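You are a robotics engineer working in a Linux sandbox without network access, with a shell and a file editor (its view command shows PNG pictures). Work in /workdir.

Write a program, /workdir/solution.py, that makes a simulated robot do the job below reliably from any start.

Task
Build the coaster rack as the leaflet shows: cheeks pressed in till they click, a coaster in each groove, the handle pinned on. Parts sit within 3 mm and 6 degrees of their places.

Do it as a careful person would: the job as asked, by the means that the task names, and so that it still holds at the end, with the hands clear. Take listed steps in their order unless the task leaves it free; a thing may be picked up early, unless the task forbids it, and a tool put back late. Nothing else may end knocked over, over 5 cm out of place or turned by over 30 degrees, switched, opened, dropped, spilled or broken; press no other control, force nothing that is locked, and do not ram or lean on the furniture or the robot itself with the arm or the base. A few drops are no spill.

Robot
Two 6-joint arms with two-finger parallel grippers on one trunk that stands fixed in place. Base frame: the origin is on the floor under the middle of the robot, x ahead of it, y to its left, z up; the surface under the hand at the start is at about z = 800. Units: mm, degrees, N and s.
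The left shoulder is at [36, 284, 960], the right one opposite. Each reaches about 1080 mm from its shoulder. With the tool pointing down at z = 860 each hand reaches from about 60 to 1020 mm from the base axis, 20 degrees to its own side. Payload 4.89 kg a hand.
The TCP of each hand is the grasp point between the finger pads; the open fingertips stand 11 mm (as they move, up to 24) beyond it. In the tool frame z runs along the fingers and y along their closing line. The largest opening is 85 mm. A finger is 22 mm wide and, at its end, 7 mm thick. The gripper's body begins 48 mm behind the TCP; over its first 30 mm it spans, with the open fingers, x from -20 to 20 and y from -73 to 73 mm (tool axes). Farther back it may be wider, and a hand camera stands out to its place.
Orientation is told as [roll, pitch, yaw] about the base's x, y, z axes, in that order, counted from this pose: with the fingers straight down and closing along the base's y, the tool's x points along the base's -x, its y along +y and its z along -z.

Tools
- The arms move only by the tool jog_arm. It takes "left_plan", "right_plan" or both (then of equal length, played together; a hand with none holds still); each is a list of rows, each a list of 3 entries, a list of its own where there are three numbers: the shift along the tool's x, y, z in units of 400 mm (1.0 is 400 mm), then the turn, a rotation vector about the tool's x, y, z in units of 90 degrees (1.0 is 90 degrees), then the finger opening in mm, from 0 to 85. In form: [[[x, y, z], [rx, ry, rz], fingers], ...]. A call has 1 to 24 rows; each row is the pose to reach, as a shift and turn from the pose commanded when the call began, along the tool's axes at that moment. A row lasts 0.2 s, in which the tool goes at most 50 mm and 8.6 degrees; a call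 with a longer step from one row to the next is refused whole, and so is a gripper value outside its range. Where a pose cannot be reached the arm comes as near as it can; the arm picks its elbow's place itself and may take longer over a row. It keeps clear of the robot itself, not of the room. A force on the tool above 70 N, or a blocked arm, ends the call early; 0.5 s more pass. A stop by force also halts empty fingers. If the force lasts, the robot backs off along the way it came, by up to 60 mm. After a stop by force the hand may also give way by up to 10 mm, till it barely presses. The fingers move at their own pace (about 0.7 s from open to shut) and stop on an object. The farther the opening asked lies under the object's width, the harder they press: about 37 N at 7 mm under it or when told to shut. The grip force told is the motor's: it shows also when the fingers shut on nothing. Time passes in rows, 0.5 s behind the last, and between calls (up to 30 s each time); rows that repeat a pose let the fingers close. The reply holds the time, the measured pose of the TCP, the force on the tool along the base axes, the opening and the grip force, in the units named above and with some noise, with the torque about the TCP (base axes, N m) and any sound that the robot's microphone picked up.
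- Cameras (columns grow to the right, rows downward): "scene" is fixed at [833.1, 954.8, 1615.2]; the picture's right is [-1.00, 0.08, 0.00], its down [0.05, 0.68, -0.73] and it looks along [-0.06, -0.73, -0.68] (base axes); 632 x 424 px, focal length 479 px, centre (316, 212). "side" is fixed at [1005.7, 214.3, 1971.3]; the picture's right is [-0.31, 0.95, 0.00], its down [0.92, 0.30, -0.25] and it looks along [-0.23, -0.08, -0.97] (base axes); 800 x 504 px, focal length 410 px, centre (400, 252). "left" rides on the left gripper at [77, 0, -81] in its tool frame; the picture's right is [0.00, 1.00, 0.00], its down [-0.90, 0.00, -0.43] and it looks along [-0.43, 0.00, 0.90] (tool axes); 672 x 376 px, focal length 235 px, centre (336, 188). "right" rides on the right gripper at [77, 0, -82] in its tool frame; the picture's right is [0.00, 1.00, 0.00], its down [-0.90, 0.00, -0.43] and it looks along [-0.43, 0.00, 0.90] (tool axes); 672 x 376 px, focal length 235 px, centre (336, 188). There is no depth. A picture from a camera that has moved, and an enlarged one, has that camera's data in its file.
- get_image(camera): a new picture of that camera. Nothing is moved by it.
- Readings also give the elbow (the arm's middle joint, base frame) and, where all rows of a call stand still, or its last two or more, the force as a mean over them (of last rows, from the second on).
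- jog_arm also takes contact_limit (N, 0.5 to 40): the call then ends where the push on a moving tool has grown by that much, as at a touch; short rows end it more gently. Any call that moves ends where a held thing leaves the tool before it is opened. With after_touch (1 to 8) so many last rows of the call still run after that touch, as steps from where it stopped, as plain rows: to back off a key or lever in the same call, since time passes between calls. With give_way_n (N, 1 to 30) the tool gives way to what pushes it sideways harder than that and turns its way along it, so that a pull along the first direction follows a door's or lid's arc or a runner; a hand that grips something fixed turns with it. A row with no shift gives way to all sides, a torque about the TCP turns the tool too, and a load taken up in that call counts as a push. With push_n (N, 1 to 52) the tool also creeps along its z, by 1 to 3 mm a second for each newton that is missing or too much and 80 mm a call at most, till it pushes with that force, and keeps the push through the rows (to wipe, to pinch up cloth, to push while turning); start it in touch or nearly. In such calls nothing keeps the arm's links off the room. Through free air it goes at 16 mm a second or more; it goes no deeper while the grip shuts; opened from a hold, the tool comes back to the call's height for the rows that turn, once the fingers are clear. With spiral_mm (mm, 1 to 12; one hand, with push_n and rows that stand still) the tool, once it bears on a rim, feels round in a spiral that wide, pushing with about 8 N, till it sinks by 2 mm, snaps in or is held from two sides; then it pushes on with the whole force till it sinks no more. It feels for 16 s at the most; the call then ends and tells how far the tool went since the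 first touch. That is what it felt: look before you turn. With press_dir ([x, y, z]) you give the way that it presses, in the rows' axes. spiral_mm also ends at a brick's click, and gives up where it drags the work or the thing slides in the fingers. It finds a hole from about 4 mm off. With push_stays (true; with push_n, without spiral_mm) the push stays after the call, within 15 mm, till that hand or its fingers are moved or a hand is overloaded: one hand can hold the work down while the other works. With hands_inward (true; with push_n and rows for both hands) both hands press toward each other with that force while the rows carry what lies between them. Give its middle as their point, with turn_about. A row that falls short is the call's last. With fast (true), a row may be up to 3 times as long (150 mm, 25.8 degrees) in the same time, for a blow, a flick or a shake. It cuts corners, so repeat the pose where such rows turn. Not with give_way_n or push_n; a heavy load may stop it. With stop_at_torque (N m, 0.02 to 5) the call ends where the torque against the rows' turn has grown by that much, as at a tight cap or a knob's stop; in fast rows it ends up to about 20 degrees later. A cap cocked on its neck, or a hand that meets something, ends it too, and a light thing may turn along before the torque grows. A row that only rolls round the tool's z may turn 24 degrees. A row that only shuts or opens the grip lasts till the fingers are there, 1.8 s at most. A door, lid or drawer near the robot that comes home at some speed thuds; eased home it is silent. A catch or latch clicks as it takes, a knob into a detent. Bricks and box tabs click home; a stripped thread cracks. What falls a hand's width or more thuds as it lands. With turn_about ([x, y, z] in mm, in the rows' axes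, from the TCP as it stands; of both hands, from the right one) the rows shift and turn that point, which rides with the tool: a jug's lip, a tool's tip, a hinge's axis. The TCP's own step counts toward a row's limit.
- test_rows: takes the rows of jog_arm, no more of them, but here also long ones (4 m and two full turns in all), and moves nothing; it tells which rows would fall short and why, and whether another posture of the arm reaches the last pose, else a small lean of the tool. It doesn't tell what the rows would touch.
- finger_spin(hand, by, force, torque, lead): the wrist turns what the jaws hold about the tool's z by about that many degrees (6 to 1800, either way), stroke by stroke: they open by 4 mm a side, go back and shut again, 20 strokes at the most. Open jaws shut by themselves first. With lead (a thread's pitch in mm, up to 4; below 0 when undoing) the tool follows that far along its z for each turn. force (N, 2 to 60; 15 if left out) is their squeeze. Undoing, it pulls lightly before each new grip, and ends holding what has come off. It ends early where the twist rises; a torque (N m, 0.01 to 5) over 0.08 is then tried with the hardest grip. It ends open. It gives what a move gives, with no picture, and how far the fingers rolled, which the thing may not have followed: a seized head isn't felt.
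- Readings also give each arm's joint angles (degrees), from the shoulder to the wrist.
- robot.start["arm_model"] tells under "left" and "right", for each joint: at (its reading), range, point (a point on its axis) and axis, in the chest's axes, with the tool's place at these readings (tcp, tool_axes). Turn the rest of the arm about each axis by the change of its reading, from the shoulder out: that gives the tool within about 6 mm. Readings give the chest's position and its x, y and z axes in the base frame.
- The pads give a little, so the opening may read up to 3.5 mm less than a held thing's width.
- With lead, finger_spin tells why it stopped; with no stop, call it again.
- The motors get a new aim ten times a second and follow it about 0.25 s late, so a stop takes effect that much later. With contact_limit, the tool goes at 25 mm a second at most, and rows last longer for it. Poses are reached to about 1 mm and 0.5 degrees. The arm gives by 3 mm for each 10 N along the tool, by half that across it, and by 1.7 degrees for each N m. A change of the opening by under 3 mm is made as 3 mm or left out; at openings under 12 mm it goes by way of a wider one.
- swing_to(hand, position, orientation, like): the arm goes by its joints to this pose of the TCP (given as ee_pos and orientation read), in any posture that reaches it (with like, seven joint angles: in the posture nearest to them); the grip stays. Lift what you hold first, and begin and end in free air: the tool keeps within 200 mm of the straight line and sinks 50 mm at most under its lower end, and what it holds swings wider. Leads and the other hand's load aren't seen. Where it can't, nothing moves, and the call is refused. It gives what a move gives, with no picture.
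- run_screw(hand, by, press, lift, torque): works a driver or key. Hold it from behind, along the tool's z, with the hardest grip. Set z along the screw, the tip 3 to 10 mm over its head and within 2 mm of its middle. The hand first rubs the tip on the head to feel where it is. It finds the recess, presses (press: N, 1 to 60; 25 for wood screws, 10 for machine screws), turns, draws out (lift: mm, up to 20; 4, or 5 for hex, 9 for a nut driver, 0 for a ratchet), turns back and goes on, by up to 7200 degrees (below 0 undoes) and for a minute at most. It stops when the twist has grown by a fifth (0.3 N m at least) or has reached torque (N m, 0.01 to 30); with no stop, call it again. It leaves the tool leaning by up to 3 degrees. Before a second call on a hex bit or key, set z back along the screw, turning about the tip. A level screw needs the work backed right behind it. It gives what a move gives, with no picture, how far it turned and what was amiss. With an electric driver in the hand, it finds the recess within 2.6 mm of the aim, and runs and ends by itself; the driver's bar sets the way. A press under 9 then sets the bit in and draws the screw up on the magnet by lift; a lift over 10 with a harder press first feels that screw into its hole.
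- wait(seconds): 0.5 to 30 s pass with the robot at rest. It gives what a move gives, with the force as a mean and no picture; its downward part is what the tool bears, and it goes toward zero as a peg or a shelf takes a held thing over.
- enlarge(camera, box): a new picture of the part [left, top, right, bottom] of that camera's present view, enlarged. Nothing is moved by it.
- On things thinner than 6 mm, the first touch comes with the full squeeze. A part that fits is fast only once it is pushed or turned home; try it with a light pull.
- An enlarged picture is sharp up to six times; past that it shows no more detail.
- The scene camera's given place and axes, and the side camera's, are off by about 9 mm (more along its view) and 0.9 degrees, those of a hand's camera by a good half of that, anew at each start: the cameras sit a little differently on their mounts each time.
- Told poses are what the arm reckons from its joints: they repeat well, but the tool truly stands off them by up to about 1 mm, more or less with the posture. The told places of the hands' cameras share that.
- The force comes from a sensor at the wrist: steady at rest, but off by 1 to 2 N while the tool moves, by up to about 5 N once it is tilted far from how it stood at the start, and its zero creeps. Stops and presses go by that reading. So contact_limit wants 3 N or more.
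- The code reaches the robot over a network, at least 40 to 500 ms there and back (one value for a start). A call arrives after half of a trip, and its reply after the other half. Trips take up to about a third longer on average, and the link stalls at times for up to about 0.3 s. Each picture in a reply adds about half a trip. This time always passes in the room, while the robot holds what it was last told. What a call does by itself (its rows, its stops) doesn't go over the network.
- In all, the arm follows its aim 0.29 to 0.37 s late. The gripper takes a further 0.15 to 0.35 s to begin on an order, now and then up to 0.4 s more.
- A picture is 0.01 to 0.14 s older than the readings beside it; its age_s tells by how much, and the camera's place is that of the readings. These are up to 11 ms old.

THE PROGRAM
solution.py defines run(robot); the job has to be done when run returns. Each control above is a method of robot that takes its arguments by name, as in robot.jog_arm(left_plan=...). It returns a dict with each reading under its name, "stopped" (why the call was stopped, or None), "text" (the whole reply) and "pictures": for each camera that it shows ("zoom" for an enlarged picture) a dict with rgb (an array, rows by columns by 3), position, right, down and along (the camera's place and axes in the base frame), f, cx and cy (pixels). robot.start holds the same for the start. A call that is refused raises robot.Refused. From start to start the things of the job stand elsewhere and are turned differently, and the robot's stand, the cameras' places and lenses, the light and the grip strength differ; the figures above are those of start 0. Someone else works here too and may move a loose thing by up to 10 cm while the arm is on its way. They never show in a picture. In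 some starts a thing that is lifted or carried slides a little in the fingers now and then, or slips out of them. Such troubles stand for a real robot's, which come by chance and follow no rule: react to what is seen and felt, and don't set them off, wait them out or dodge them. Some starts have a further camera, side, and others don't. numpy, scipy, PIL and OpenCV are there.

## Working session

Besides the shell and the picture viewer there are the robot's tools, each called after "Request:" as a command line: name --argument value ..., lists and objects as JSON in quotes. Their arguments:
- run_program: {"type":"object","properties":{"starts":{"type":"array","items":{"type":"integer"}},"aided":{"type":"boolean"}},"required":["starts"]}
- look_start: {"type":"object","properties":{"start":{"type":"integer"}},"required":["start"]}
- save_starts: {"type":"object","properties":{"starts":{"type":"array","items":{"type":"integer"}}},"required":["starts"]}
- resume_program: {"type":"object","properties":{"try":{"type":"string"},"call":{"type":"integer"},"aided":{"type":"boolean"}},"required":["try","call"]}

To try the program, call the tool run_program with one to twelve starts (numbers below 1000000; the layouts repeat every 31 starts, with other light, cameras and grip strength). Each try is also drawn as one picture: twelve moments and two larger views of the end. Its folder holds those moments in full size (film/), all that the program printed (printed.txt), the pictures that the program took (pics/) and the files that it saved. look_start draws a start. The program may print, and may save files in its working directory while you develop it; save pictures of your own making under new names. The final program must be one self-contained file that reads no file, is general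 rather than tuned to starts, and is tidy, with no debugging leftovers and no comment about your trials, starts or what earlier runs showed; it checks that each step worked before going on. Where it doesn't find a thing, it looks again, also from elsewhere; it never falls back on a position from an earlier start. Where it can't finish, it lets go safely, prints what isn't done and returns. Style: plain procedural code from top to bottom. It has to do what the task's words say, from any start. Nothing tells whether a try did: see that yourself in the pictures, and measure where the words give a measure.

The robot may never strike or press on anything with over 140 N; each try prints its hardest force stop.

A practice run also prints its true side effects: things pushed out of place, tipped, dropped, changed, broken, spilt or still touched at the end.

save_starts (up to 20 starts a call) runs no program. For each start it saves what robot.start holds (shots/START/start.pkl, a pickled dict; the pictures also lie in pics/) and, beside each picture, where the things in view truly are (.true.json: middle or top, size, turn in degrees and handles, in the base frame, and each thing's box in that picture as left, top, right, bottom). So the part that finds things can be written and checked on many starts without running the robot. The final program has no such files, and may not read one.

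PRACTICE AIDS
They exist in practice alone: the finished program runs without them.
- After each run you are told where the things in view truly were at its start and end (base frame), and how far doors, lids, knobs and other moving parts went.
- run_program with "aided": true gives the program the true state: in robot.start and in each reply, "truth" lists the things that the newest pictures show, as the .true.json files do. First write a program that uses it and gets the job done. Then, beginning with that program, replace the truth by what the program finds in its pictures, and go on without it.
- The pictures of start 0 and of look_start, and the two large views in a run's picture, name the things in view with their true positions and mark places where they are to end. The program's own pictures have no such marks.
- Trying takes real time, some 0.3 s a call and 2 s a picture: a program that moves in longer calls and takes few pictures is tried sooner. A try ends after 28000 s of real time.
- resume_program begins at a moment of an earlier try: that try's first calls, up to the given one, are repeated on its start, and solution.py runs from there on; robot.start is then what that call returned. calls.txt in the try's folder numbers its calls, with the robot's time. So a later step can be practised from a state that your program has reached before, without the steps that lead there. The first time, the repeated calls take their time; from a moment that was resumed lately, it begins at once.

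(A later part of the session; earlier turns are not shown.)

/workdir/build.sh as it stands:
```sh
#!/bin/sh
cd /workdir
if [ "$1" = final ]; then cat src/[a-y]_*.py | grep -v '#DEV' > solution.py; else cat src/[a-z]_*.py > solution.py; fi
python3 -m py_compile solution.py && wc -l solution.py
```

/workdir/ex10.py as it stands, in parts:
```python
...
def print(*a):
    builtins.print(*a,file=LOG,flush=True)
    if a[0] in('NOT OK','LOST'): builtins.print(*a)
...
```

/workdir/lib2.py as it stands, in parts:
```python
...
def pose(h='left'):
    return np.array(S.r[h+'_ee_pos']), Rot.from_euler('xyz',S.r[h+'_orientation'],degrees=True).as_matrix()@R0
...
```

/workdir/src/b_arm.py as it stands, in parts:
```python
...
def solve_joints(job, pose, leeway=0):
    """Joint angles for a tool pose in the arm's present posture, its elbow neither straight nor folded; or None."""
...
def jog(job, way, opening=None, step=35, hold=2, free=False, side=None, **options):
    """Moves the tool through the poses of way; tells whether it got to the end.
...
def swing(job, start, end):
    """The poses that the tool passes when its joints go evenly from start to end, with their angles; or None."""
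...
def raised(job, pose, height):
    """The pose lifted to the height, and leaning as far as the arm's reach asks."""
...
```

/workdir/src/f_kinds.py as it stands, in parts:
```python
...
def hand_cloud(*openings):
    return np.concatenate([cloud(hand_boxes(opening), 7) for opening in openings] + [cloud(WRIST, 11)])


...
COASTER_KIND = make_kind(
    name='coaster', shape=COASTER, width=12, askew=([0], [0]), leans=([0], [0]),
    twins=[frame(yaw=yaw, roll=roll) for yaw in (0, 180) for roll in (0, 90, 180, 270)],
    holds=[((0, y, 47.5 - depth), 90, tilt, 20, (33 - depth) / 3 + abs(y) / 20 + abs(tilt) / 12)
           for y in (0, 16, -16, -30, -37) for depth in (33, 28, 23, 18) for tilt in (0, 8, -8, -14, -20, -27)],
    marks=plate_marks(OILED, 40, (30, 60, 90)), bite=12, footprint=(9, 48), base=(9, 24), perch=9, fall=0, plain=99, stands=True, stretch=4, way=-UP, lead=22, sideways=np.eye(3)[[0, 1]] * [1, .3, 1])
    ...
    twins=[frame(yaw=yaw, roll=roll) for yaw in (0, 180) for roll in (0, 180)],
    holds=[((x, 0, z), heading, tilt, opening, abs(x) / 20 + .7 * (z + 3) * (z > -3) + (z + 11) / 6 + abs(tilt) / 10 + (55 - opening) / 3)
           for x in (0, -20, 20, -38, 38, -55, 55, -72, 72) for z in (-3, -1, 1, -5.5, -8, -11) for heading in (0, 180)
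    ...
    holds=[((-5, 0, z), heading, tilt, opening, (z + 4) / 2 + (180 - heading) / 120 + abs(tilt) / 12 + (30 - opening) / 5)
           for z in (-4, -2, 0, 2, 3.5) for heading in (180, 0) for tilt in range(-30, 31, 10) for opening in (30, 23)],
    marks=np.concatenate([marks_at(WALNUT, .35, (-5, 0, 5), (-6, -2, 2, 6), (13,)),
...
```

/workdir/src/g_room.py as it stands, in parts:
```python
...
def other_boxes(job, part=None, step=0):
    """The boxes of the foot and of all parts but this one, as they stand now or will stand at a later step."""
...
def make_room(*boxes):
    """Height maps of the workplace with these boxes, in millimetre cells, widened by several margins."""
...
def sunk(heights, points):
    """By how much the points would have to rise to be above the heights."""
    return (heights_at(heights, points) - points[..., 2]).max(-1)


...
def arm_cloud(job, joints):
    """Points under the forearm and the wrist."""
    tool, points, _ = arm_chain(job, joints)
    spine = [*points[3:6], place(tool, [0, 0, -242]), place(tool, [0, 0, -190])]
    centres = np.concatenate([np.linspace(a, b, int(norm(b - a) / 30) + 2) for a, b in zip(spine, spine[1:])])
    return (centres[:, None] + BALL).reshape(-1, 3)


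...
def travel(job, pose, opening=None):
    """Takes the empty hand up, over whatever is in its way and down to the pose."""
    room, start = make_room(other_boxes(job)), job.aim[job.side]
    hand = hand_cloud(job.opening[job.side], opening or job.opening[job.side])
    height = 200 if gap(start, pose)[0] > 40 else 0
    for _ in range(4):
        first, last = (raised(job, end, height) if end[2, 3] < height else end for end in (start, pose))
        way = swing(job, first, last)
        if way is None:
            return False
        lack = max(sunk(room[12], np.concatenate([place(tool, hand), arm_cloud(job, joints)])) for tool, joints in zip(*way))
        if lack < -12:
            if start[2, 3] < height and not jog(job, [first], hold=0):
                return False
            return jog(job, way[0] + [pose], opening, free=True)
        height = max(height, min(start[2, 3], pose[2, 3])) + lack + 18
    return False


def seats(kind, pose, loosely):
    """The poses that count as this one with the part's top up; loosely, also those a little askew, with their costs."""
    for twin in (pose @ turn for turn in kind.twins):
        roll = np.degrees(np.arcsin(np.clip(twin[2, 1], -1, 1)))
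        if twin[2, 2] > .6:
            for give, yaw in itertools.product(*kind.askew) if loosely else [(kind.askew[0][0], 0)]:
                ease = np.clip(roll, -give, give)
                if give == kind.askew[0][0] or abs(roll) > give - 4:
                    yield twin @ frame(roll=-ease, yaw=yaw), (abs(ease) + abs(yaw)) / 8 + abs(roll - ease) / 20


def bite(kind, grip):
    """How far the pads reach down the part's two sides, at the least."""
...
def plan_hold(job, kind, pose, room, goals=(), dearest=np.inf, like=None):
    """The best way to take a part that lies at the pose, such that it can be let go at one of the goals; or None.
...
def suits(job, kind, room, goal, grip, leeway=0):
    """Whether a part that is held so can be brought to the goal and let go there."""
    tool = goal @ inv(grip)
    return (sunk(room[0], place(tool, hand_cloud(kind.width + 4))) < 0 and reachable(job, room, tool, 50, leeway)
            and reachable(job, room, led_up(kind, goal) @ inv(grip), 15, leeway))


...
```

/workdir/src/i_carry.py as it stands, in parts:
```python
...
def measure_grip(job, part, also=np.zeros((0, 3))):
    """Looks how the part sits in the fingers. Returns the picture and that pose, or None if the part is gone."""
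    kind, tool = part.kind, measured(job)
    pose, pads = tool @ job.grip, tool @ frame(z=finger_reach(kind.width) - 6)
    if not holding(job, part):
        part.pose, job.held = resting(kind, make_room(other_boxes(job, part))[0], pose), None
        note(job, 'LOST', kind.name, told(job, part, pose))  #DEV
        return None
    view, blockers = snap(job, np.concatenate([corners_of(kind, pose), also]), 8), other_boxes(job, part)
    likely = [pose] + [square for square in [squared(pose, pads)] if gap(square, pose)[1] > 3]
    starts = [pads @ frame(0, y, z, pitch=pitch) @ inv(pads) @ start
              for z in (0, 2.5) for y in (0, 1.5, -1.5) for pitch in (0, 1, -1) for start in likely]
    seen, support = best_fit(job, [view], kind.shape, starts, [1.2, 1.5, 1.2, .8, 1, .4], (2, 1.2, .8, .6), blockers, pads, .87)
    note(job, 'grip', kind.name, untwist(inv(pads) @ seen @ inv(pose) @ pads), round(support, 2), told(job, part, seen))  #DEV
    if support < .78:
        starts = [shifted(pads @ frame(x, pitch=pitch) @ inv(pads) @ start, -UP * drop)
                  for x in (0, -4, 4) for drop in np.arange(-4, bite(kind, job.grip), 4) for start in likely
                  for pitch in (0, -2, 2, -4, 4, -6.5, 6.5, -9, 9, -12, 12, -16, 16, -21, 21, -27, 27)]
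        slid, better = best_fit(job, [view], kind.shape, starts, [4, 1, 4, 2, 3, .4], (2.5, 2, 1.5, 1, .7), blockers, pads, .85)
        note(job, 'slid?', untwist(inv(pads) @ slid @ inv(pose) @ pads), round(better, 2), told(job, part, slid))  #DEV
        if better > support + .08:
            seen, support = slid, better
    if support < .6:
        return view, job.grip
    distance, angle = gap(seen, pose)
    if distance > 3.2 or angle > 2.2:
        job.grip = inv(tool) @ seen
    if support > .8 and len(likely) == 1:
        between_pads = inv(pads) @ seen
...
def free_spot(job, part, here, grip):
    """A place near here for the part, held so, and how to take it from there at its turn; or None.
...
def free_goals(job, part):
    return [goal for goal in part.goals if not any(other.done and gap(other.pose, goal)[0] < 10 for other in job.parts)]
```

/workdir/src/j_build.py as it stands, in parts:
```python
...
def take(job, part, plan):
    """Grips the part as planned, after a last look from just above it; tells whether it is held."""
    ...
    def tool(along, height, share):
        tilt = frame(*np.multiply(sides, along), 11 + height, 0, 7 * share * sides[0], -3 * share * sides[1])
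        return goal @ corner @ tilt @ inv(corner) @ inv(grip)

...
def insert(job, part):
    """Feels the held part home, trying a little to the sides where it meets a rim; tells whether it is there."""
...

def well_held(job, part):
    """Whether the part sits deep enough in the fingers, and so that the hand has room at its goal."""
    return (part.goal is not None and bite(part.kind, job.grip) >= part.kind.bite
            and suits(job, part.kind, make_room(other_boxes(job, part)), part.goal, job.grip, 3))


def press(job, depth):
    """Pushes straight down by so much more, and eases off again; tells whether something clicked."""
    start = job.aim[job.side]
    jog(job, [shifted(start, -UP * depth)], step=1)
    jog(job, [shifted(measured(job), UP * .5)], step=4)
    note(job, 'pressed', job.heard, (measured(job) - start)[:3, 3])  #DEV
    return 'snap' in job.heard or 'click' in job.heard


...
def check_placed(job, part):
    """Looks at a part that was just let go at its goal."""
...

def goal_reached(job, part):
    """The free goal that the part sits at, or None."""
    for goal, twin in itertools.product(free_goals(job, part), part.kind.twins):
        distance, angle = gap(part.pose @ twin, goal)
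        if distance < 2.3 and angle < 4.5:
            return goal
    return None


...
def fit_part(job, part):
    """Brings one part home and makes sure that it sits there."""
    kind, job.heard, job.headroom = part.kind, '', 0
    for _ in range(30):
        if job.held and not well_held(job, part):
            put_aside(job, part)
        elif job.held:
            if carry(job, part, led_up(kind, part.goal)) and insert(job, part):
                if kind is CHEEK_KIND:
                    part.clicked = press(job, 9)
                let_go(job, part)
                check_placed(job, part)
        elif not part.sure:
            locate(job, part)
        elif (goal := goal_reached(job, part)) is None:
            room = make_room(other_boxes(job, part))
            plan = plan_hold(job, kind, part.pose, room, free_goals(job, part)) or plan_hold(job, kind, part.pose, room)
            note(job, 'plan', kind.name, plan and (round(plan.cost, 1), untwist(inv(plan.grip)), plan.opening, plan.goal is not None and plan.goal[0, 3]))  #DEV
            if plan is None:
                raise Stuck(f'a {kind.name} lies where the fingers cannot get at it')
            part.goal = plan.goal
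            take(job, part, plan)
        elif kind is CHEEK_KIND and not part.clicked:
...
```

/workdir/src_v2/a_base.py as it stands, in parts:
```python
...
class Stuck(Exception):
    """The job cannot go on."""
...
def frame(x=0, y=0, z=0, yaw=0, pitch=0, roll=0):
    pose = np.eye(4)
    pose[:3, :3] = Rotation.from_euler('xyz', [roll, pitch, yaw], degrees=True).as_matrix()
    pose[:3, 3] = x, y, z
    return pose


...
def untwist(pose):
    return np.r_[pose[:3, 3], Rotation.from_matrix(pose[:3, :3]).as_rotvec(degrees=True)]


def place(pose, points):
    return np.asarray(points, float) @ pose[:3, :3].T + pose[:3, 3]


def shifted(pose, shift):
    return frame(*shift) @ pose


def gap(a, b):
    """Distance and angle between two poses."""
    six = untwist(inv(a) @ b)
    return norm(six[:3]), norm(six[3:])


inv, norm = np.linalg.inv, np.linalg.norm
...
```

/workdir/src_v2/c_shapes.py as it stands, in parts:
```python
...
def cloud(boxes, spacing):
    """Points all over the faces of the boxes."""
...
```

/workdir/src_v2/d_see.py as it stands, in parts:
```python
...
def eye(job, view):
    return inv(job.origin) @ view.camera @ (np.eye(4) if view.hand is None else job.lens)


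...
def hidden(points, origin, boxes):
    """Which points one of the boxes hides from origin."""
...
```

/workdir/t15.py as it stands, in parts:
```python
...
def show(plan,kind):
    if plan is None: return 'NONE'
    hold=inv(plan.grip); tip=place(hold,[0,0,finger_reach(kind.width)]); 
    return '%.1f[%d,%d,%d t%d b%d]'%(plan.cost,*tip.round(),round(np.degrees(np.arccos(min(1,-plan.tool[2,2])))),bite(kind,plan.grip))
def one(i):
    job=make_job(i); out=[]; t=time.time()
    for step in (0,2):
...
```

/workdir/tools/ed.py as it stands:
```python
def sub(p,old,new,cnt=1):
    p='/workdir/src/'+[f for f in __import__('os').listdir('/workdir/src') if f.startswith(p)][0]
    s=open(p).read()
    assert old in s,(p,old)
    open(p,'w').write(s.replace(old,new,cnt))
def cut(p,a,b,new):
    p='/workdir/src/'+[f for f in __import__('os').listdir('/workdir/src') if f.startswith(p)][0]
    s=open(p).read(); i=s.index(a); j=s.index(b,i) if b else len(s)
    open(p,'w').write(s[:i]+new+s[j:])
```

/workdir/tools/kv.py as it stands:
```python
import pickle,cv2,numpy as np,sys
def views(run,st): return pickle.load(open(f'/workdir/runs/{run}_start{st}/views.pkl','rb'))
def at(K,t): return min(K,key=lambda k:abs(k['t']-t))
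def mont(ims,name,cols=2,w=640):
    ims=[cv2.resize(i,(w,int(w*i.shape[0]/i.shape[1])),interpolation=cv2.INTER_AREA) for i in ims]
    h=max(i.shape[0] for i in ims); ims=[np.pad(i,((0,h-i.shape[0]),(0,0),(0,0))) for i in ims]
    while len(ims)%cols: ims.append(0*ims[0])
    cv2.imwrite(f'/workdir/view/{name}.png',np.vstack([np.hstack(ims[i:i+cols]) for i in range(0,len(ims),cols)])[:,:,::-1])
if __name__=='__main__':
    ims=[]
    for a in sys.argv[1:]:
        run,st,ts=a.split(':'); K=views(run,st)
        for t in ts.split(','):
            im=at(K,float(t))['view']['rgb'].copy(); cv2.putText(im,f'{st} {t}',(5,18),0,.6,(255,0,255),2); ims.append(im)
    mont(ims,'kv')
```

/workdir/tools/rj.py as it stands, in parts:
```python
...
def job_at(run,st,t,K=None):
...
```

```bash
cd /workdir && grep -ah 'calibrated' runs/023_*/log.txt | sed 's/  */ /g' | cut -c1-140; for k in 3 18 20; do ./L 023 $k | grep -a 'hover cheek' | head -1; done; for k in 13 15 16 17 18 19 20 22 23; do echo "== $k"; N=7 W=110 ./S 023 $k | grep -av ' spot '; done
```

```text
 34.5 calibrated [-1.9 4.1 0.4 0. 0. 2. ] 0.86 [ 4.9 1.9 -1.5 -0.2 -0.3 -0.5] 10
 35.4 calibrated [ 6.8 -5.4 -0.3 -0. -0. -0. ] 0.82 [-4.3 -0.7 -3.2 0. -0.2 -0.2] 10
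 38.4 calibrated [-16.4 7.7 -1.2 0. 0.1 0. ] 0.75 [ 3.5 8.9 -2.7 -0. 0.3 0.1] 10
 37.7 calibrated [ 6. 0.7 0.2 -0. -0. 0. ] 0.8 [ 1.5 0.4 1.3 0.4 -0.4 -0.2] 10
 33.2 calibrated [ 4.7 8.3 -0.3 -0. -0. -0.1] 0.86 [ 0.5 3.4 16.9 -0.1 -0.4 0.4] 10
 34.4 calibrated [ 1. 6.5 -1.1 -0.1 -0.1 0.1] 0.85 [-4.7 6.6 4.3 0.2 0.5 0. ] 10
 34.3 calibrated [-6.4 3.3 -0.4 -0. -0. 0. ] 0.88 [ 7.1 1.7 -1.4 -0.2 0. -0.1] 10
 45.0 calibrated [ 3.4 -8.2 -0.6 -0. 0. -2. ] 0.87 [ 2.3 -5.8 -2.3 0.1 -0.6 -0. ] 10
 35.6 calibrated [-9.1 -2. -0.9 -0. 0. -0. ] 0.85 [ 0.9 1.8 -14.3 -0.1 0.2 -0.5] 10
 40.3 calibrated [12. 2.5 -0.7 0. -0. -2. ] 0.87 [-4.6 -1. 6.5 -0.3 -0.4 0.5] 10
 38.8 calibrated [-0.1 6.1 1.2 -0. 0. 0.2] 0.79 [ 2. 2.8 8. -0.5 -0.2 -0. ] 10
 39.0 calibrated [ 0.3 1.8 -1.3 -0. -0.1 -0.1] 0.84 [-0.6 -2.3 -4. -0.1 0. 0.2] 10
 75.9 hover cheek [-0.4 -0.1 -0.1 -0.1 0.1 0 ] 0.89 @[155.6 -0.1 83.9] y0 t0 TRUE d[3.5 1.3 -1.1] y0 t0
 92.4 hover cheek [-0.2 -0.3 0 -0.1 0 -0.1] 0.9 @[155.8 -0.3 84 ] y0 t0 TRUE d[0.5 0.2 0.3] y0 t0
 67.4 hover cheek [-0.2 -0.2 0.3 -0.3 0.1 -0.1] 0.92 @[155.8 -0.2 84.3] y0 t0 TRUE d[-0.5 -0.2 0.1] y0 t0
== 13
 503.2 fed handle (0, 0) short 31.1 [-0.6 0.6 -31.1 0 0 0.2] [0.2, -0.8, 0.1]
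 512.0 fed handle (1.3, 0) short -0.0 [0.5 0.3 0 0 0 -0.2] [0.4, -0.7, 0.7]
force 36.7
== 15
 113.5 grip cheek [0.1 -0.5 -0.2 1.2 1.1 0 ] 0.52 @[147.7 2.8 105.2] y-1 t2 TRUE d[2.9 1.6 -19.9] y0 t5
 113.5 slid? [-2 -1.2 19.6 3.7 2.1 -0.4] 0.84 @[150.4 4 85.5] y0 t5 TRUE d[0.1 0.5 -0.2] y0 t5
 113.5 SNAG True [-1.9 2.3 0.2 1 ] [149 4.3 85.5]
 125.7 SNAG True [0.8 -0.6 0.1 0 ] [143.7 0 105.2]
== 16
 435.4 slid? [-5.5 0 4.6 0.3 -0.7 0 ] 0.78 @[-222.7 52 79.5] y0 t1 TRUE d[0.1 -9.1 2.7] y0 t0
 455.0 slid? [-1.4 0.5 -2.8 -0.3 1.8 0 ] 0.75 @[-115.4 88 88.4] y0 t2 TRUE d[0.3 -1.4 -0.1] y0 t0
 465.8 slid? [-0.3 0.6 -0.4 -0.4 0.2 0.1] 0.79 @[-67.5 88.9 87.1] y0 t1 TRUE d[0.5 -2.2 1.1] y0 t0
 474.8 slid? [-8.4 0 7.3 0.2 -1 0.1] 0.81 @[-34.9 99.7 83 ] y0 t1 TRUE d[-1 -13.1 4.2] y0 t0
force 28.3
== 17
 487.8 fed handle (0, 0) short 31.3 [-0.9 0.2 -31.3 0 0.3 0.1] [0.2, 0.3, 1.5]
 494.3 fed handle (1.3, 0) short 30.0 [-0.3 0.3 -30 0.1 0.4 0 ] [0.2, 0.7, 0.2]
 500.4 fed handle (-1.3, 0) short 32.5 [-0.4 -0.2 -32.5 0.1 0.2 0 ] [0.5, 0.4, 1.7]
 506.4 fed handle (0, 1.6) short 31.6 [-0.1 0.2 -31.6 0.1 0 -0.1] [0.3, 0.0, 0.6]
 512.6 fed handle (0, -1.6) short 31.3 [-0.8 0.4 -31.3 0 0.3 0 ] [-0.6, -0.3, 0.6]
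== 18
 255.9 grip coaster [-0.4 -2 2.4 -0.4 1.5 0.2] 0.5 @[-180.4 15.4 76.7] y0 t2 TRUE d[-8.3 -10 -14.4] y0 t10
 255.9 slid? [-1.2 0.7 5 0.3 16 0 ] 0.6 @[-182.8 8 67.7] y0 t16 TRUE d[-5.9 -2.5 -5.4] y0 t10
 255.9 SNAG True [2.1 1.3 0 1.3] [-181.5 8.6 68.4]
 293.1 grip coaster [0 -0.8 0.5 -1.5 -0.3 0.3] 0.67 @[-169.1 -79.4 77.7] y-90 t2 TRUE d[-1.5 0.9 -6.4] y-89 t1
== 19
 543.0 NO TRAVEL
 549.2 NO TRAVEL
 556.9 NO TRAVEL
 563.1 NO TRAVEL
 569.3 NO TRAVEL
 575.5 NO TRAVEL
 583.1 NO TRAVEL
== 20
 251.3 slid? [-4.6 0.4 -4.4 0.3 -5.6 -0.3] 0.77 @[-77.6 78.7 74.9] y0 t6 TRUE d[-0.1 -7.1 -7.5] y0 t0
 366.5 SNAG True [-0.1 1.1 -0.1 0 ] [-243.2 48.4 78.3]
 399.7 slid? [4.5 0 0.7 -0.4 0.2 -0.1] 0.84 @[-235.7 50.7 65.7] y90 t0 TRUE d[0 0 1.7] y90 t0
force 35.0
== 22
 467.5 fed handle (0, 0) short 30.0 [-8.1 0 -28.9 0.5 0 0 ] [-1.4, -1.2, 0.1]
 476.5 fed handle (1.3, 0) short -0.3 [-0.3 0.6 0.4 -0.1 0.1 0.1] [-0.4, -0.1, 1.9]
force 31.0
== 23
 154.7 SNAG False [-2.3 1.4 0.1 0.3] [149.8 0 105.1]
 156.4 grip cheek [0.3 0.5 3.4 0.9 1 -0.3] 0.64 @[154.4 -0.5 101.5] y0 t2 TRUE d[1.8 0.5 -9.8] y0 t1
 156.4 slid? [1.1 0.4 13.3 0.9 -0.8 -0.4] 0.89 @[154.4 0 91.6] y0 t1 TRUE d[1.7 0 0.1] y0 t1
 481.9 fed handle (0, 0) short 30.4 [0 0.3 -30.4 0 -0.1 -0.2] [0.3, 0.1, 0.6]
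 491.5 fed handle (1.3, 0) short -0.1 [0.6 0.2 0.1 0 -0.2 -0.1] [0.7, 0.6, 1.8]
 541.0 slid? [-2.4 1.5 0.3 -0.3 -0.7 0.2] 0.76 @[124.4 -29.1 145.6] y180 t1 TRUE d[1.4 1.5 0.1] y0 t1
force 41.6
```

```bash
cd /workdir && grep -a '' runs/023_start17/log.txt | awk '$1>470 && $1<530' | grep -a 'grip\|rack\|fed\|placed\|plan' | sed 's/array//g; s/  */ /g' | cut -c1-130 | head -24; ./L 023 19 | awk '$1>535 && $1<556' | cut -c1-140;  ./L 023 16 | awk '$1>425 && $1<480' | grep -av ' way'| cut -c1-130; python3 tools/kv.py 023:16:435.4,474.8 023:17:482,489 023:20:251.3 023:18:255.9
```

```text
 483.3 grip handle [-0.6 0.3 0.4 -0. 0.3 -0.2] 0.86 @[ 1. -27.5 176.5] y0 t0 TRUE d[-1.6 0.6 0.3] y-0 t0
 483.3 rack [0. 0. 0.] 0
 487.8 fed handle (0, 0) short 31.3 [ -0.9 0.2 -31.3 -0. 0.3 0.1] [0.2, 0.3, 1.5]
 489.4 grip handle [-0.3 0.4 0.2 -0. 0.3 -0.2] 0.87 @[ 0. -27.6 177.3] y-0 t0 TRUE d[-0.6 0.7 0.5] y-0 t0
 489.4 rack [0. 0. 0.] 0
 494.3 fed handle (1.3, 0) short 30.0 [ -0.3 0.3 -30. 0.1 0.4 -0. ] [0.2, 0.7, 0.2]
 495.9 grip handle [-0.3 0.5 0. -0.1 0.3 -0.2] 0.87 @[ 1.3 -27.6 177. ] y0 t0 TRUE d[-0.5 0.6 -0.2] y-0 t1
 495.9 rack [0. 0. 0.] 0
 500.4 fed handle (-1.3, 0) short 32.5 [ -0.4 -0.2 -32.5 0.1 0.2 -0. ] [0.5, 0.4, 1.7]
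 502.0 grip handle [-0.1 0.2 0.2 0.1 0.2 -0.2] 0.9 @[ -1.7 -28.2 176.7] y-0 t0 TRUE d[-1. 0.6 0.2] y-0 t0
 502.0 rack [0. 0. 0.] 0
 506.4 fed handle (0, 1.6) short 31.6 [ -0.1 0.2 -31.6 0.1 0. -0.1] [0.3, 0.0, 0.6]
 507.9 grip handle [-0.8 0.3 0.3 -0.1 0.5 -0.2] 0.87 @[ 0.6 -26.2 176.4] y0 t0 TRUE d[-1.2 0.7 0.4] y-0 t1
 507.9 rack [0. 0. 0.] 0
 512.6 fed handle (0, -1.6) short 31.3 [ -0.8 0.4 -31.3 0. 0.3 -0. ] [-0.6, -0.3, 0.6]
 514.1 grip handle [-0. 0.5 0.4 0. 0.3 -0.2] 0.9 @[ -1.3 -30.1 176.7] y0 t1 TRUE d[-0.7 0.4 0.1] y-0 t1
 514.1 rack [0. 0. 0.] 0
 521.6 fed handle (2.6, 0) short -0.7 [ 0.9 0.3 0.7 0.1 0.2 -0.1] [0.6, 0.3, 1.2]
 525.1 rack [ 0.4 -0.4 -0. ] 0.75
 525.1 placed handle [ 0.2 0.3 0.1 -0.1 -0. -0. ] 0.9 @[ 0.2 -27.7 135.1] y-0 t0 TRUE d[ 1.3 0.1 -0.3] y-0 t0
 543.0 colours pin [(([335, 64, 36]), 0.97), (([361, 80, -150]), 0.63)]
 543.0 closely pin @[349.3 75.9 5.9] y38 t7 TRUE d[1.6 0.5 2.2] y-141 t7 0.85
 543.0 plan pin (3.7, ([-9.2, 0 , 19.6, 179.3, 0 , 15.7]), 30, 102.5)
 543.0 NO TRAVEL
 549.2 colours pin [(([335, 65, 36]), 0.94), (([361, 81, -150]), 0.64)]
 549.2 closely pin @[349.2 76 5.7] y38 t7 TRUE d[1.7 0.4 2.4] y-141 t7 0.84
 549.2 plan pin (4.7, ([-9.2, 0 , 21.6, 179.3, 0 , 15.7]), 30, 102.5)
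 549.2 NO TRAVEL
 427.9 took coaster 12.0 27.6 [-0.6 0.5 -0.2 -0.1 -0.2 0.2]
 433.1 grip coaster [-0.3 0.5 -0.6 0.4 0 0 ] 0.82 @[-239.1 28.9 82 ] y0 t0 TRUE d[0.2 -2.3 1.2] y0 t0
 435.4 grip coaster [-0.4 0.6 -0.6 0.1 0 0 ] 0.78 @[-223.5 44.7 81.3] y0 t0 TRUE d[0.9 -1.8 0.9] y0 t0
 435.4 slid? [-5.5 0 4.6 0.3 -0.7 0 ] 0.78 @[-222.7 52 79.5] y0 t1 TRUE d[0.1 -9.1 2.7] y0 t0
 443.4 grip coaster [-0.2 0.8 -0.8 0.5 0.1 0.2] 0.78 @[-191.1 77 81.6] y0 t0 TRUE d[0.3 -2.4 0.6] y0 t0
 445.7 grip coaster [-0.7 0.4 -0.6 -0.4 0 0 ] 0.81 @[-175.5 93.3 81.2] y0 t0 TRUE d[0.3 -1.7 1.1] y0 t0
 451.2 grip coaster [-0.4 0.2 -0.5 0 0.1 0.1] 0.85 @[-143.6 90 81.6] y0 t0 TRUE d[0.2 -1.9 0.7] y0 t0
 455.0 grip coaster [-0.3 0.6 -0.6 0 0.1 0.1] 0.78 @[-115.3 88.8 87.1] y0 t0 TRUE d[0.2 -2.1 1.2] y0 t0
 455.0 slid? [-1.4 0.5 -2.8 -0.3 1.8 0 ] 0.75 @[-115.4 88 88.4] y0 t2 TRUE d[0.3 -1.4 -0.1] y0 t0
 461.6 grip coaster [-0.3 0.1 -0.7 -0.4 0.1 0.1] 0.85 @[-99.9 88.8 87.3] y0 t0 TRUE d[0.3 -2.2 1 ] y0 t0
 463.8 grip coaster [-0.2 0.3 -0.5 0 0.1 -0.3] 0.88 @[-83.3 88.8 86.7] y0 t0 TRUE d[0 -1.4 1.6] y0 t0
 465.8 grip coaster [-0.3 0.5 -0.5 -0.6 0.2 0.1] 0.78 @[-67.6 88.9 87.1] y0 t1 TRUE d[0.5 -2.2 1.1] y0 t0
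 465.8 slid? [-0.3 0.6 -0.4 -0.4 0.2 0.1] 0.79 @[-67.5 88.9 87.1] y0 t1 TRUE d[0.5 -2.2 1.1] y0 t0
 472.6 grip coaster [-0.4 0.7 -0.4 0.1 0.2 0.2] 0.83 @[-51.5 89.1 87 ] y0 t0 TRUE d[0.7 -1.7 1.2] y0 t0
 474.8 grip coaster [-0.3 0.7 -0.9 -0.5 0.1 0.1] 0.75 @[-36.1 88.3 85.8] y0 t1 TRUE d[0.1 -1.7 1.4] y0 t0
 474.8 slid? [-8.4 0 7.3 0.2 -1 0.1] 0.81 @[-34.9 99.7 83 ] y0 t1 TRUE d[-1 -13.1 4.2] y0 t0
```

View /workdir/view/kv.png

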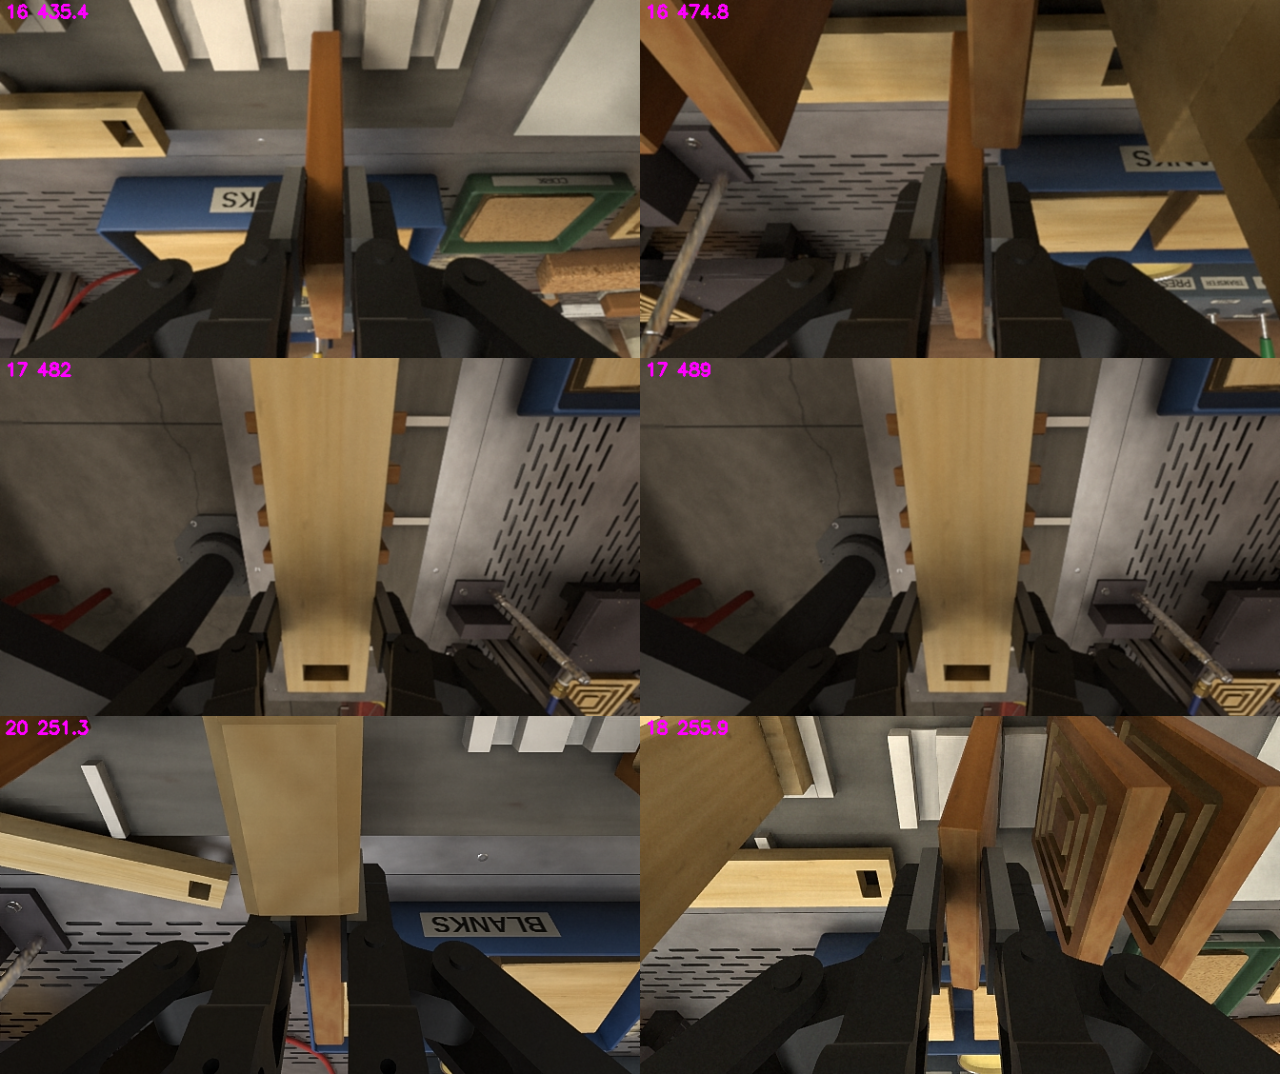

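```bash
cd /workdir && cat > t18.py <<'EOF'
exec(open('tools/rj.py').read())
job=job_at('023',19,549.2); p=job.parts[7]; kind=p.kind
room=make_room(other_boxes(job,p))
plan=plan_hold(job,kind,p.pose,room,free_goals(job,p))
hover = raised(job, plan.tool @ frame(z=-25), plan.tool[2, 3] + 54)
print(untwist(hover),solve_joints(job,hover),job.reading['left_joint angles'])
room=make_room(other_boxes(job)); hand=hand_cloud(30,85); start=job.aim['left']
for height in (200,260):
    first, last = (raised(job, end, height) if end[2, 3] < height else end for end in (start, hover))
    way=swing(job,first,last); print(untwist(last),solve_joints(job,last,3))
    if way:
        print([(int(sunk(room[12],place(t,hand))),int(sunk(room[12],arm_cloud(job,j)))) for t,j in zip(*way)])
EOF
python3 t18.py; ./L 023 19 | awk '$1>583' | grep -a 'TRAV\|plan\|hover' | cut -c1-100 | head
```

```text
[-115.6  -27.8  218.8 -179.3   -0.   -15.5] [12.9 40.3  0.  52.4 87.5 81.6 57.6] [46.4, 57.1, 0.0, 23.1, 80.1, 90.0, 1.4]
[-115.6  -27.8  218.8 -179.3   -0.   -15.5] [12.9 40.3  0.  52.4 87.5 81.6 57.6]
[(-184, -259), (-184, -244), (-184, -245), (-185, -250), (-185, -251), (-139, -252), (-95, -251), (-90, -251), (-66, -263), (-64, -234), (-55, -233), (-43, -212), (-31, -196), (-33, -203), (-41, -219)]
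[-115.6  -27.8  260.  -179.3   -0.   -15.5] [12.9 40.4  0.  46.3 81.4 81.6 57.6]
[(-226, -298), (-226, -282), (-226, -284), (-226, -285), (-226, -286), (-177, -287), (-133, -288), (-129, -289), (-105, -274), (-104, -274), (-94, -274), (-83, -252), (-72, -235), (-73, -244), (-82, -260)]
 583.1 plan pin (3.7, ([-9.2, 0 , 19.6, 179.3, 0 , 15.7]), 30, 102.5)
 583.1 NO TRAVEL
 590.8 plan pin (3.7, ([-9.2, 0 , 19.6, 179.3, 0 , 15.7]), 30, 102.5)
 590.8 NO TRAVEL
 598.5 plan pin (3.7, ([-9.2, 0 , 19.6, 179.3, 0 , 15.7]), 30, 102.5)
 598.5 NO TRAVEL
 604.7 plan pin (3.7, ([-9.2, 0 , 19.6, 179.3, 0 , 15.7]), 30, 102.5)
 604.7 NO TRAVEL
 610.9 plan pin (4.7, ([-9.2, 0 , 21.6, 179.3, 0 , 15.7]), 30, 102.5)
 610.9 NO TRAVEL
```

```bash
cd /workdir && sed -i 's/job.parts\[7\]/job.parts[8]/' t18.py && python3 t18.py; ./L 023 19 | awk '$1>611' | grep -a 'TRAV\|plan\|hover' | cut -c1-100 | tail -4
```

```text
[ 328.9   59.6   82.6 -168.8  -58.9   -4.9] [ 48.4  51.3   0.   54.6 108.1  87.5 132. ] [46.4, 57.1, 0.0, 23.1, 80.1, 90.0, 1.4]
[ 328.9   59.6  200.  -168.8  -58.9   -4.9] [ 48.4  48.2   0.   42.7  93.2  87.5 132. ]
[(-182, -344), (-182, -345), (-181, -344), (-180, -343), (-179, -342), (-178, -342), (-177, -333), (-176, -332), (-167, -331), (-166, -330), (-165, -329), (-164, -328), (-163, -327), (-162, -326), (-161, -325), (-160, -323), (418, -322)]
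[ 328.9   59.6  260.  -168.8  -58.9   -4.9] [ 48.4  49.1   0.   32.4  83.7  87.5 132. ]
[(-226, -371), (-225, -372), (-225, -373), (-225, -374), (-225, -375), (-225, -377), (-225, -378), (-225, -379), (-218, -380), (-218, -381), (-218, -382), (-218, -382), (-219, -382), (-218, -382), (-219, -382), (-219, -382), (358, -382)]
 618.5 plan pin (3.8, ([-9.2, 0 , 19.6, 179.3, 0 , 15.7]), 30, 102.5)
 618.5 NO TRAVEL
 624.6 plan pin (3.7, ([-9.2, 0 , 19.6, 179.3, 0 , 15.7]), 30, 102.5)
 632.1 hover pin [-0.4 -0.1 0 -0.2 0.2 0.1] 0.9 @[348.9 75.4 6.2] y39 t7 TRUE d[2 1.1 1.8] y-141 t7
```

```bash
cd /workdir && python3 - <<'EOF'
import sys; sys.path.insert(0,'tools')
from ed import *
cut('g_','''    height = 200 if gap(start, pose)[0] > 40 else 0''','def seats','''    for margin in (12, 3):
        height = 200 if gap(start, pose)[0] > 40 else 0
        while height < 450:
            first, last = (raised(job, end, height) if end[2, 3] < height else end for end in (start, pose))
            way = swing(job, first, last)
            if way is None:
                break
            lack = max(sunk(room[margin], np.concatenate([place(tool, hand), arm_cloud(job, joints)]))
                       for tool, joints in zip(*way))
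            if lack < -12:
                if start[2, 3] < height and not jog(job, [first], hold=0):
                    return False
                return jog(job, way[0] + [pose], opening, free=True)
            height = max(height, min(start[2, 3], pose[2, 3])) + lack + 18
    return False


''')
sub('i_','''    likely = [pose]''','''    if hidden(place(pose, kind.cloud[::9]), eye(job, view)[:3, 3], blockers).mean() > .25:
        return view, job.grip
    likely = [pose]''')
sub('i_','if support < .78:','if support < .75:')
sub('i_','better > support + .08','better > support + .11')
sub('f_','''    holds=[((x, 0, z), heading, tilt, opening, abs(x) / 20 + .7 * (z + 3) * (z > -3) + (z + 11) / 6 + abs(tilt) / 10 + (55 - opening) / 3)''',
'''    holds=[((x, 0, z), heading, tilt, opening, abs(x) / (20 if (x > 0) == (heading > 0) else 10)
            + .7 * max(0, z + 3) + (z + 11) / 6 + abs(tilt) / 10 + (55 - opening) / 3)''')
sub('f_','for tilt in range(-30, 31, 10)','for tilt in range(-50, 51, 10)')
sub('f_','''holds=[((0, y, 47.5 - depth), 90, tilt, 20, (33 - depth) / 3 + abs(y) / 20 + abs(tilt) / 12)
           for y in (0, 16, -16, -30, -37) for depth in (33, 28, 23, 18) for tilt in (0, 8, -8, -14, -20, -27)],''',
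'''holds=[((0, y, 47.5 - depth), 90, tilt, opening, (33 - depth) / 3 + abs(y) / 20 + abs(tilt) / 12 + 2 * (20 - opening))
           for y in (0, 16, -16, -30, -37) for depth in (33, 28, 23, 18) for tilt in (0, 8, -8, -14, -20, -27)
           for opening in (20, 16.5)],''')
cut('j_','def well_held','def press(','''def well_held(job, part):
    """Whether the part sits deep enough in the fingers, and so that the hand has room at its goal."""
    grip = frame(y=-job.grip[1, 3]) @ job.grip
    return (part.goal is not None and bite(part.kind, grip) >= part.kind.bite
            and suits(job, part.kind, make_room(other_boxes(job, part)), part.goal, grip, 3))


''')
sub('j_','''def goal_reached(job, part):
    """The free goal that the part sits at, or None."""''','''def centre_in_groove(job, part):
    """Slides the held coaster along its groove till it stands in the middle."""
    for _ in range(2):
        check_placed(job, part)
        miss = (part.goal - part.pose)[1, 3]
        if not part.sure or abs(miss) < 1:
            return
        start = job.aim[job.side]
        jog(job, [shifted(start, (0, 0, 2)), shifted(start, (0, miss, 2)), shifted(start, (0, miss, .5))], step=2)


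def goal_reached(job, part, within):
    """The free goal that the part sits at, or None."""''')
sub('j_','distance < 2.3 and angle < 4.5','distance < within and angle < 2 * within')
sub('j_','''                    part.clicked = press(job, 9)
''','''                    part.clicked = press(job, 9)
                if kind is COASTER_KIND:
                    centre_in_groove(job, part)
''')
sub('j_','goal_reached(job, part)) is None','goal_reached(job, part, within)) is None')
sub('j_','''            if plan is None:
                raise Stuck(f'a {kind.name} lies where the fingers cannot get at it')
            part.goal = plan.goal
            take(job, part, plan)
''','''            if plan:
                part.goal = plan.goal
                take(job, part, plan)
            elif within < 3:
                within, part.sure = 3, False
            else:
                raise Stuck(f'a {kind.name} lies where the fingers cannot get at it')
''')
sub('j_',"kind, job.heard, job.headroom = part.kind, '', 0","kind, within, job.heard, job.headroom = part.kind, 2.3, '', 0")
EOF
./build.sh; time python3 t15.py | grep '>\|99' | cut -c1-90
```

```text
1445 solution.py
 1 0h 0.9[0,0,-6 t0 b11]>(40,70,22 l0)7 h6 p6 p3 6s
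 2 0h 3.9[0,0,-5 t12 b10]>(40,70,22 l0)7 h6 p4 p2 6s
 5 0h 0.9[0,0,-6 t0 b11]>(-40,70,22 l0)7 h6 p7 p3 6s
 6 0h 0.9[0,0,-6 t0 b11]>(-40,70,22 l0)7 h7 p9 p2 6s
 9 0h 0.9[0,0,-6 t0 b11]>(40,70,22 l0)7 0p 3.9[-5,0,3 t6 b4]>(240,-75,17 l0)2 h6 p2 p3 6s
10 0h 0.9[0,0,-6 t0 b11]>(-40,70,22 l0)7 h6 p10 p7 6s
12 0h 2.9[0,0,-6 t0 b11]>(-40,70,22 l0)7 h6 p4 p3 5s
13 0h 3.2[0,-1,-5 t8 b5]>(20,70,22 l0)9 0p 3.1[-5,0,-2 t8 b3]>(250,75,17 l0)2 h9 p2 p4 8s
14 0h 0.9[0,0,-6 t0 b11]>(40,70,22 l0)7 h6 p4 p6 5s
15 0h 6.3[-20,3,-7 t9 b5]>(40,70,22 l4)7 h6 p3 p6 7s
16 0h 7.5[-72,0,-3 t10 b7]>(-30,70,22 l1)9 h9 p2 p3 10s
17 0h 4.6[0,0,-5 t0 b11]>(40,70,22 l0)7 h6 p3 p3 6s
18 0h 0.9[0,0,-6 t0 b11]>(-40,70,22 l0)7 h6 p7 p5 6s
21 0p 8.7[-5,0,2 t28 b5]>(200,-75,17 l0)2 h5 p2 p3 5s
22 0p 2.0[-5,0,-4 t10 b12]>(120,65,17 l3)3 h10 p3 p2 5s
25 0p 3.9[-5,0,3 t6 b4]>(240,-75,17 l0)2 h2 p2 p3 4s
26 0h 0.9[0,0,-6 t0 b11]>(-40,70,22 l0)7 h6 p2 p2 6s
real	1m22.997s
user	2m32.487s
sys	0m2.632s
```

```bash
cd /workdir && cat > t18.py <<'EOF'
exec(open('tools/rj.py').read())
job=job_at('023',21,664.8); p=job.parts[7]; kind=p.kind
room=make_room(other_boxes(job,p))
for g in (free_goals(job,p),()):
    plan=plan_hold(job,kind,p.pose,room,g); print(plan and (plan.cost,untwist(inv(plan.grip)),plan.tool[:3,2]))
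print(free_spot(job,p,plan.tool@plan.grip,plan.grip) is None)
job=job_at('023',9,537.9); p=job.parts[5]; kind=p.kind; p.pose=frame(-14.8,-30.5,64.5)
room=make_room(other_boxes(job,p))
for g in (free_goals(job,p),()):
    plan=plan_hold(job,kind,p.pose,room,g); print(plan and (plan.cost,untwist(inv(plan.grip)),plan.opening))
EOF
python3 t18.py
```

```text
None
NoneTraceback (most recent call last):
  File "/workdir/t18.py", line 6, in <module>
    print(free_spot(job,p,plan.tool@plan.grip,plan.grip) is None)
                          ^^^^^^^^^
AttributeError: 'NoneType' object has no attribute 'tool'
```

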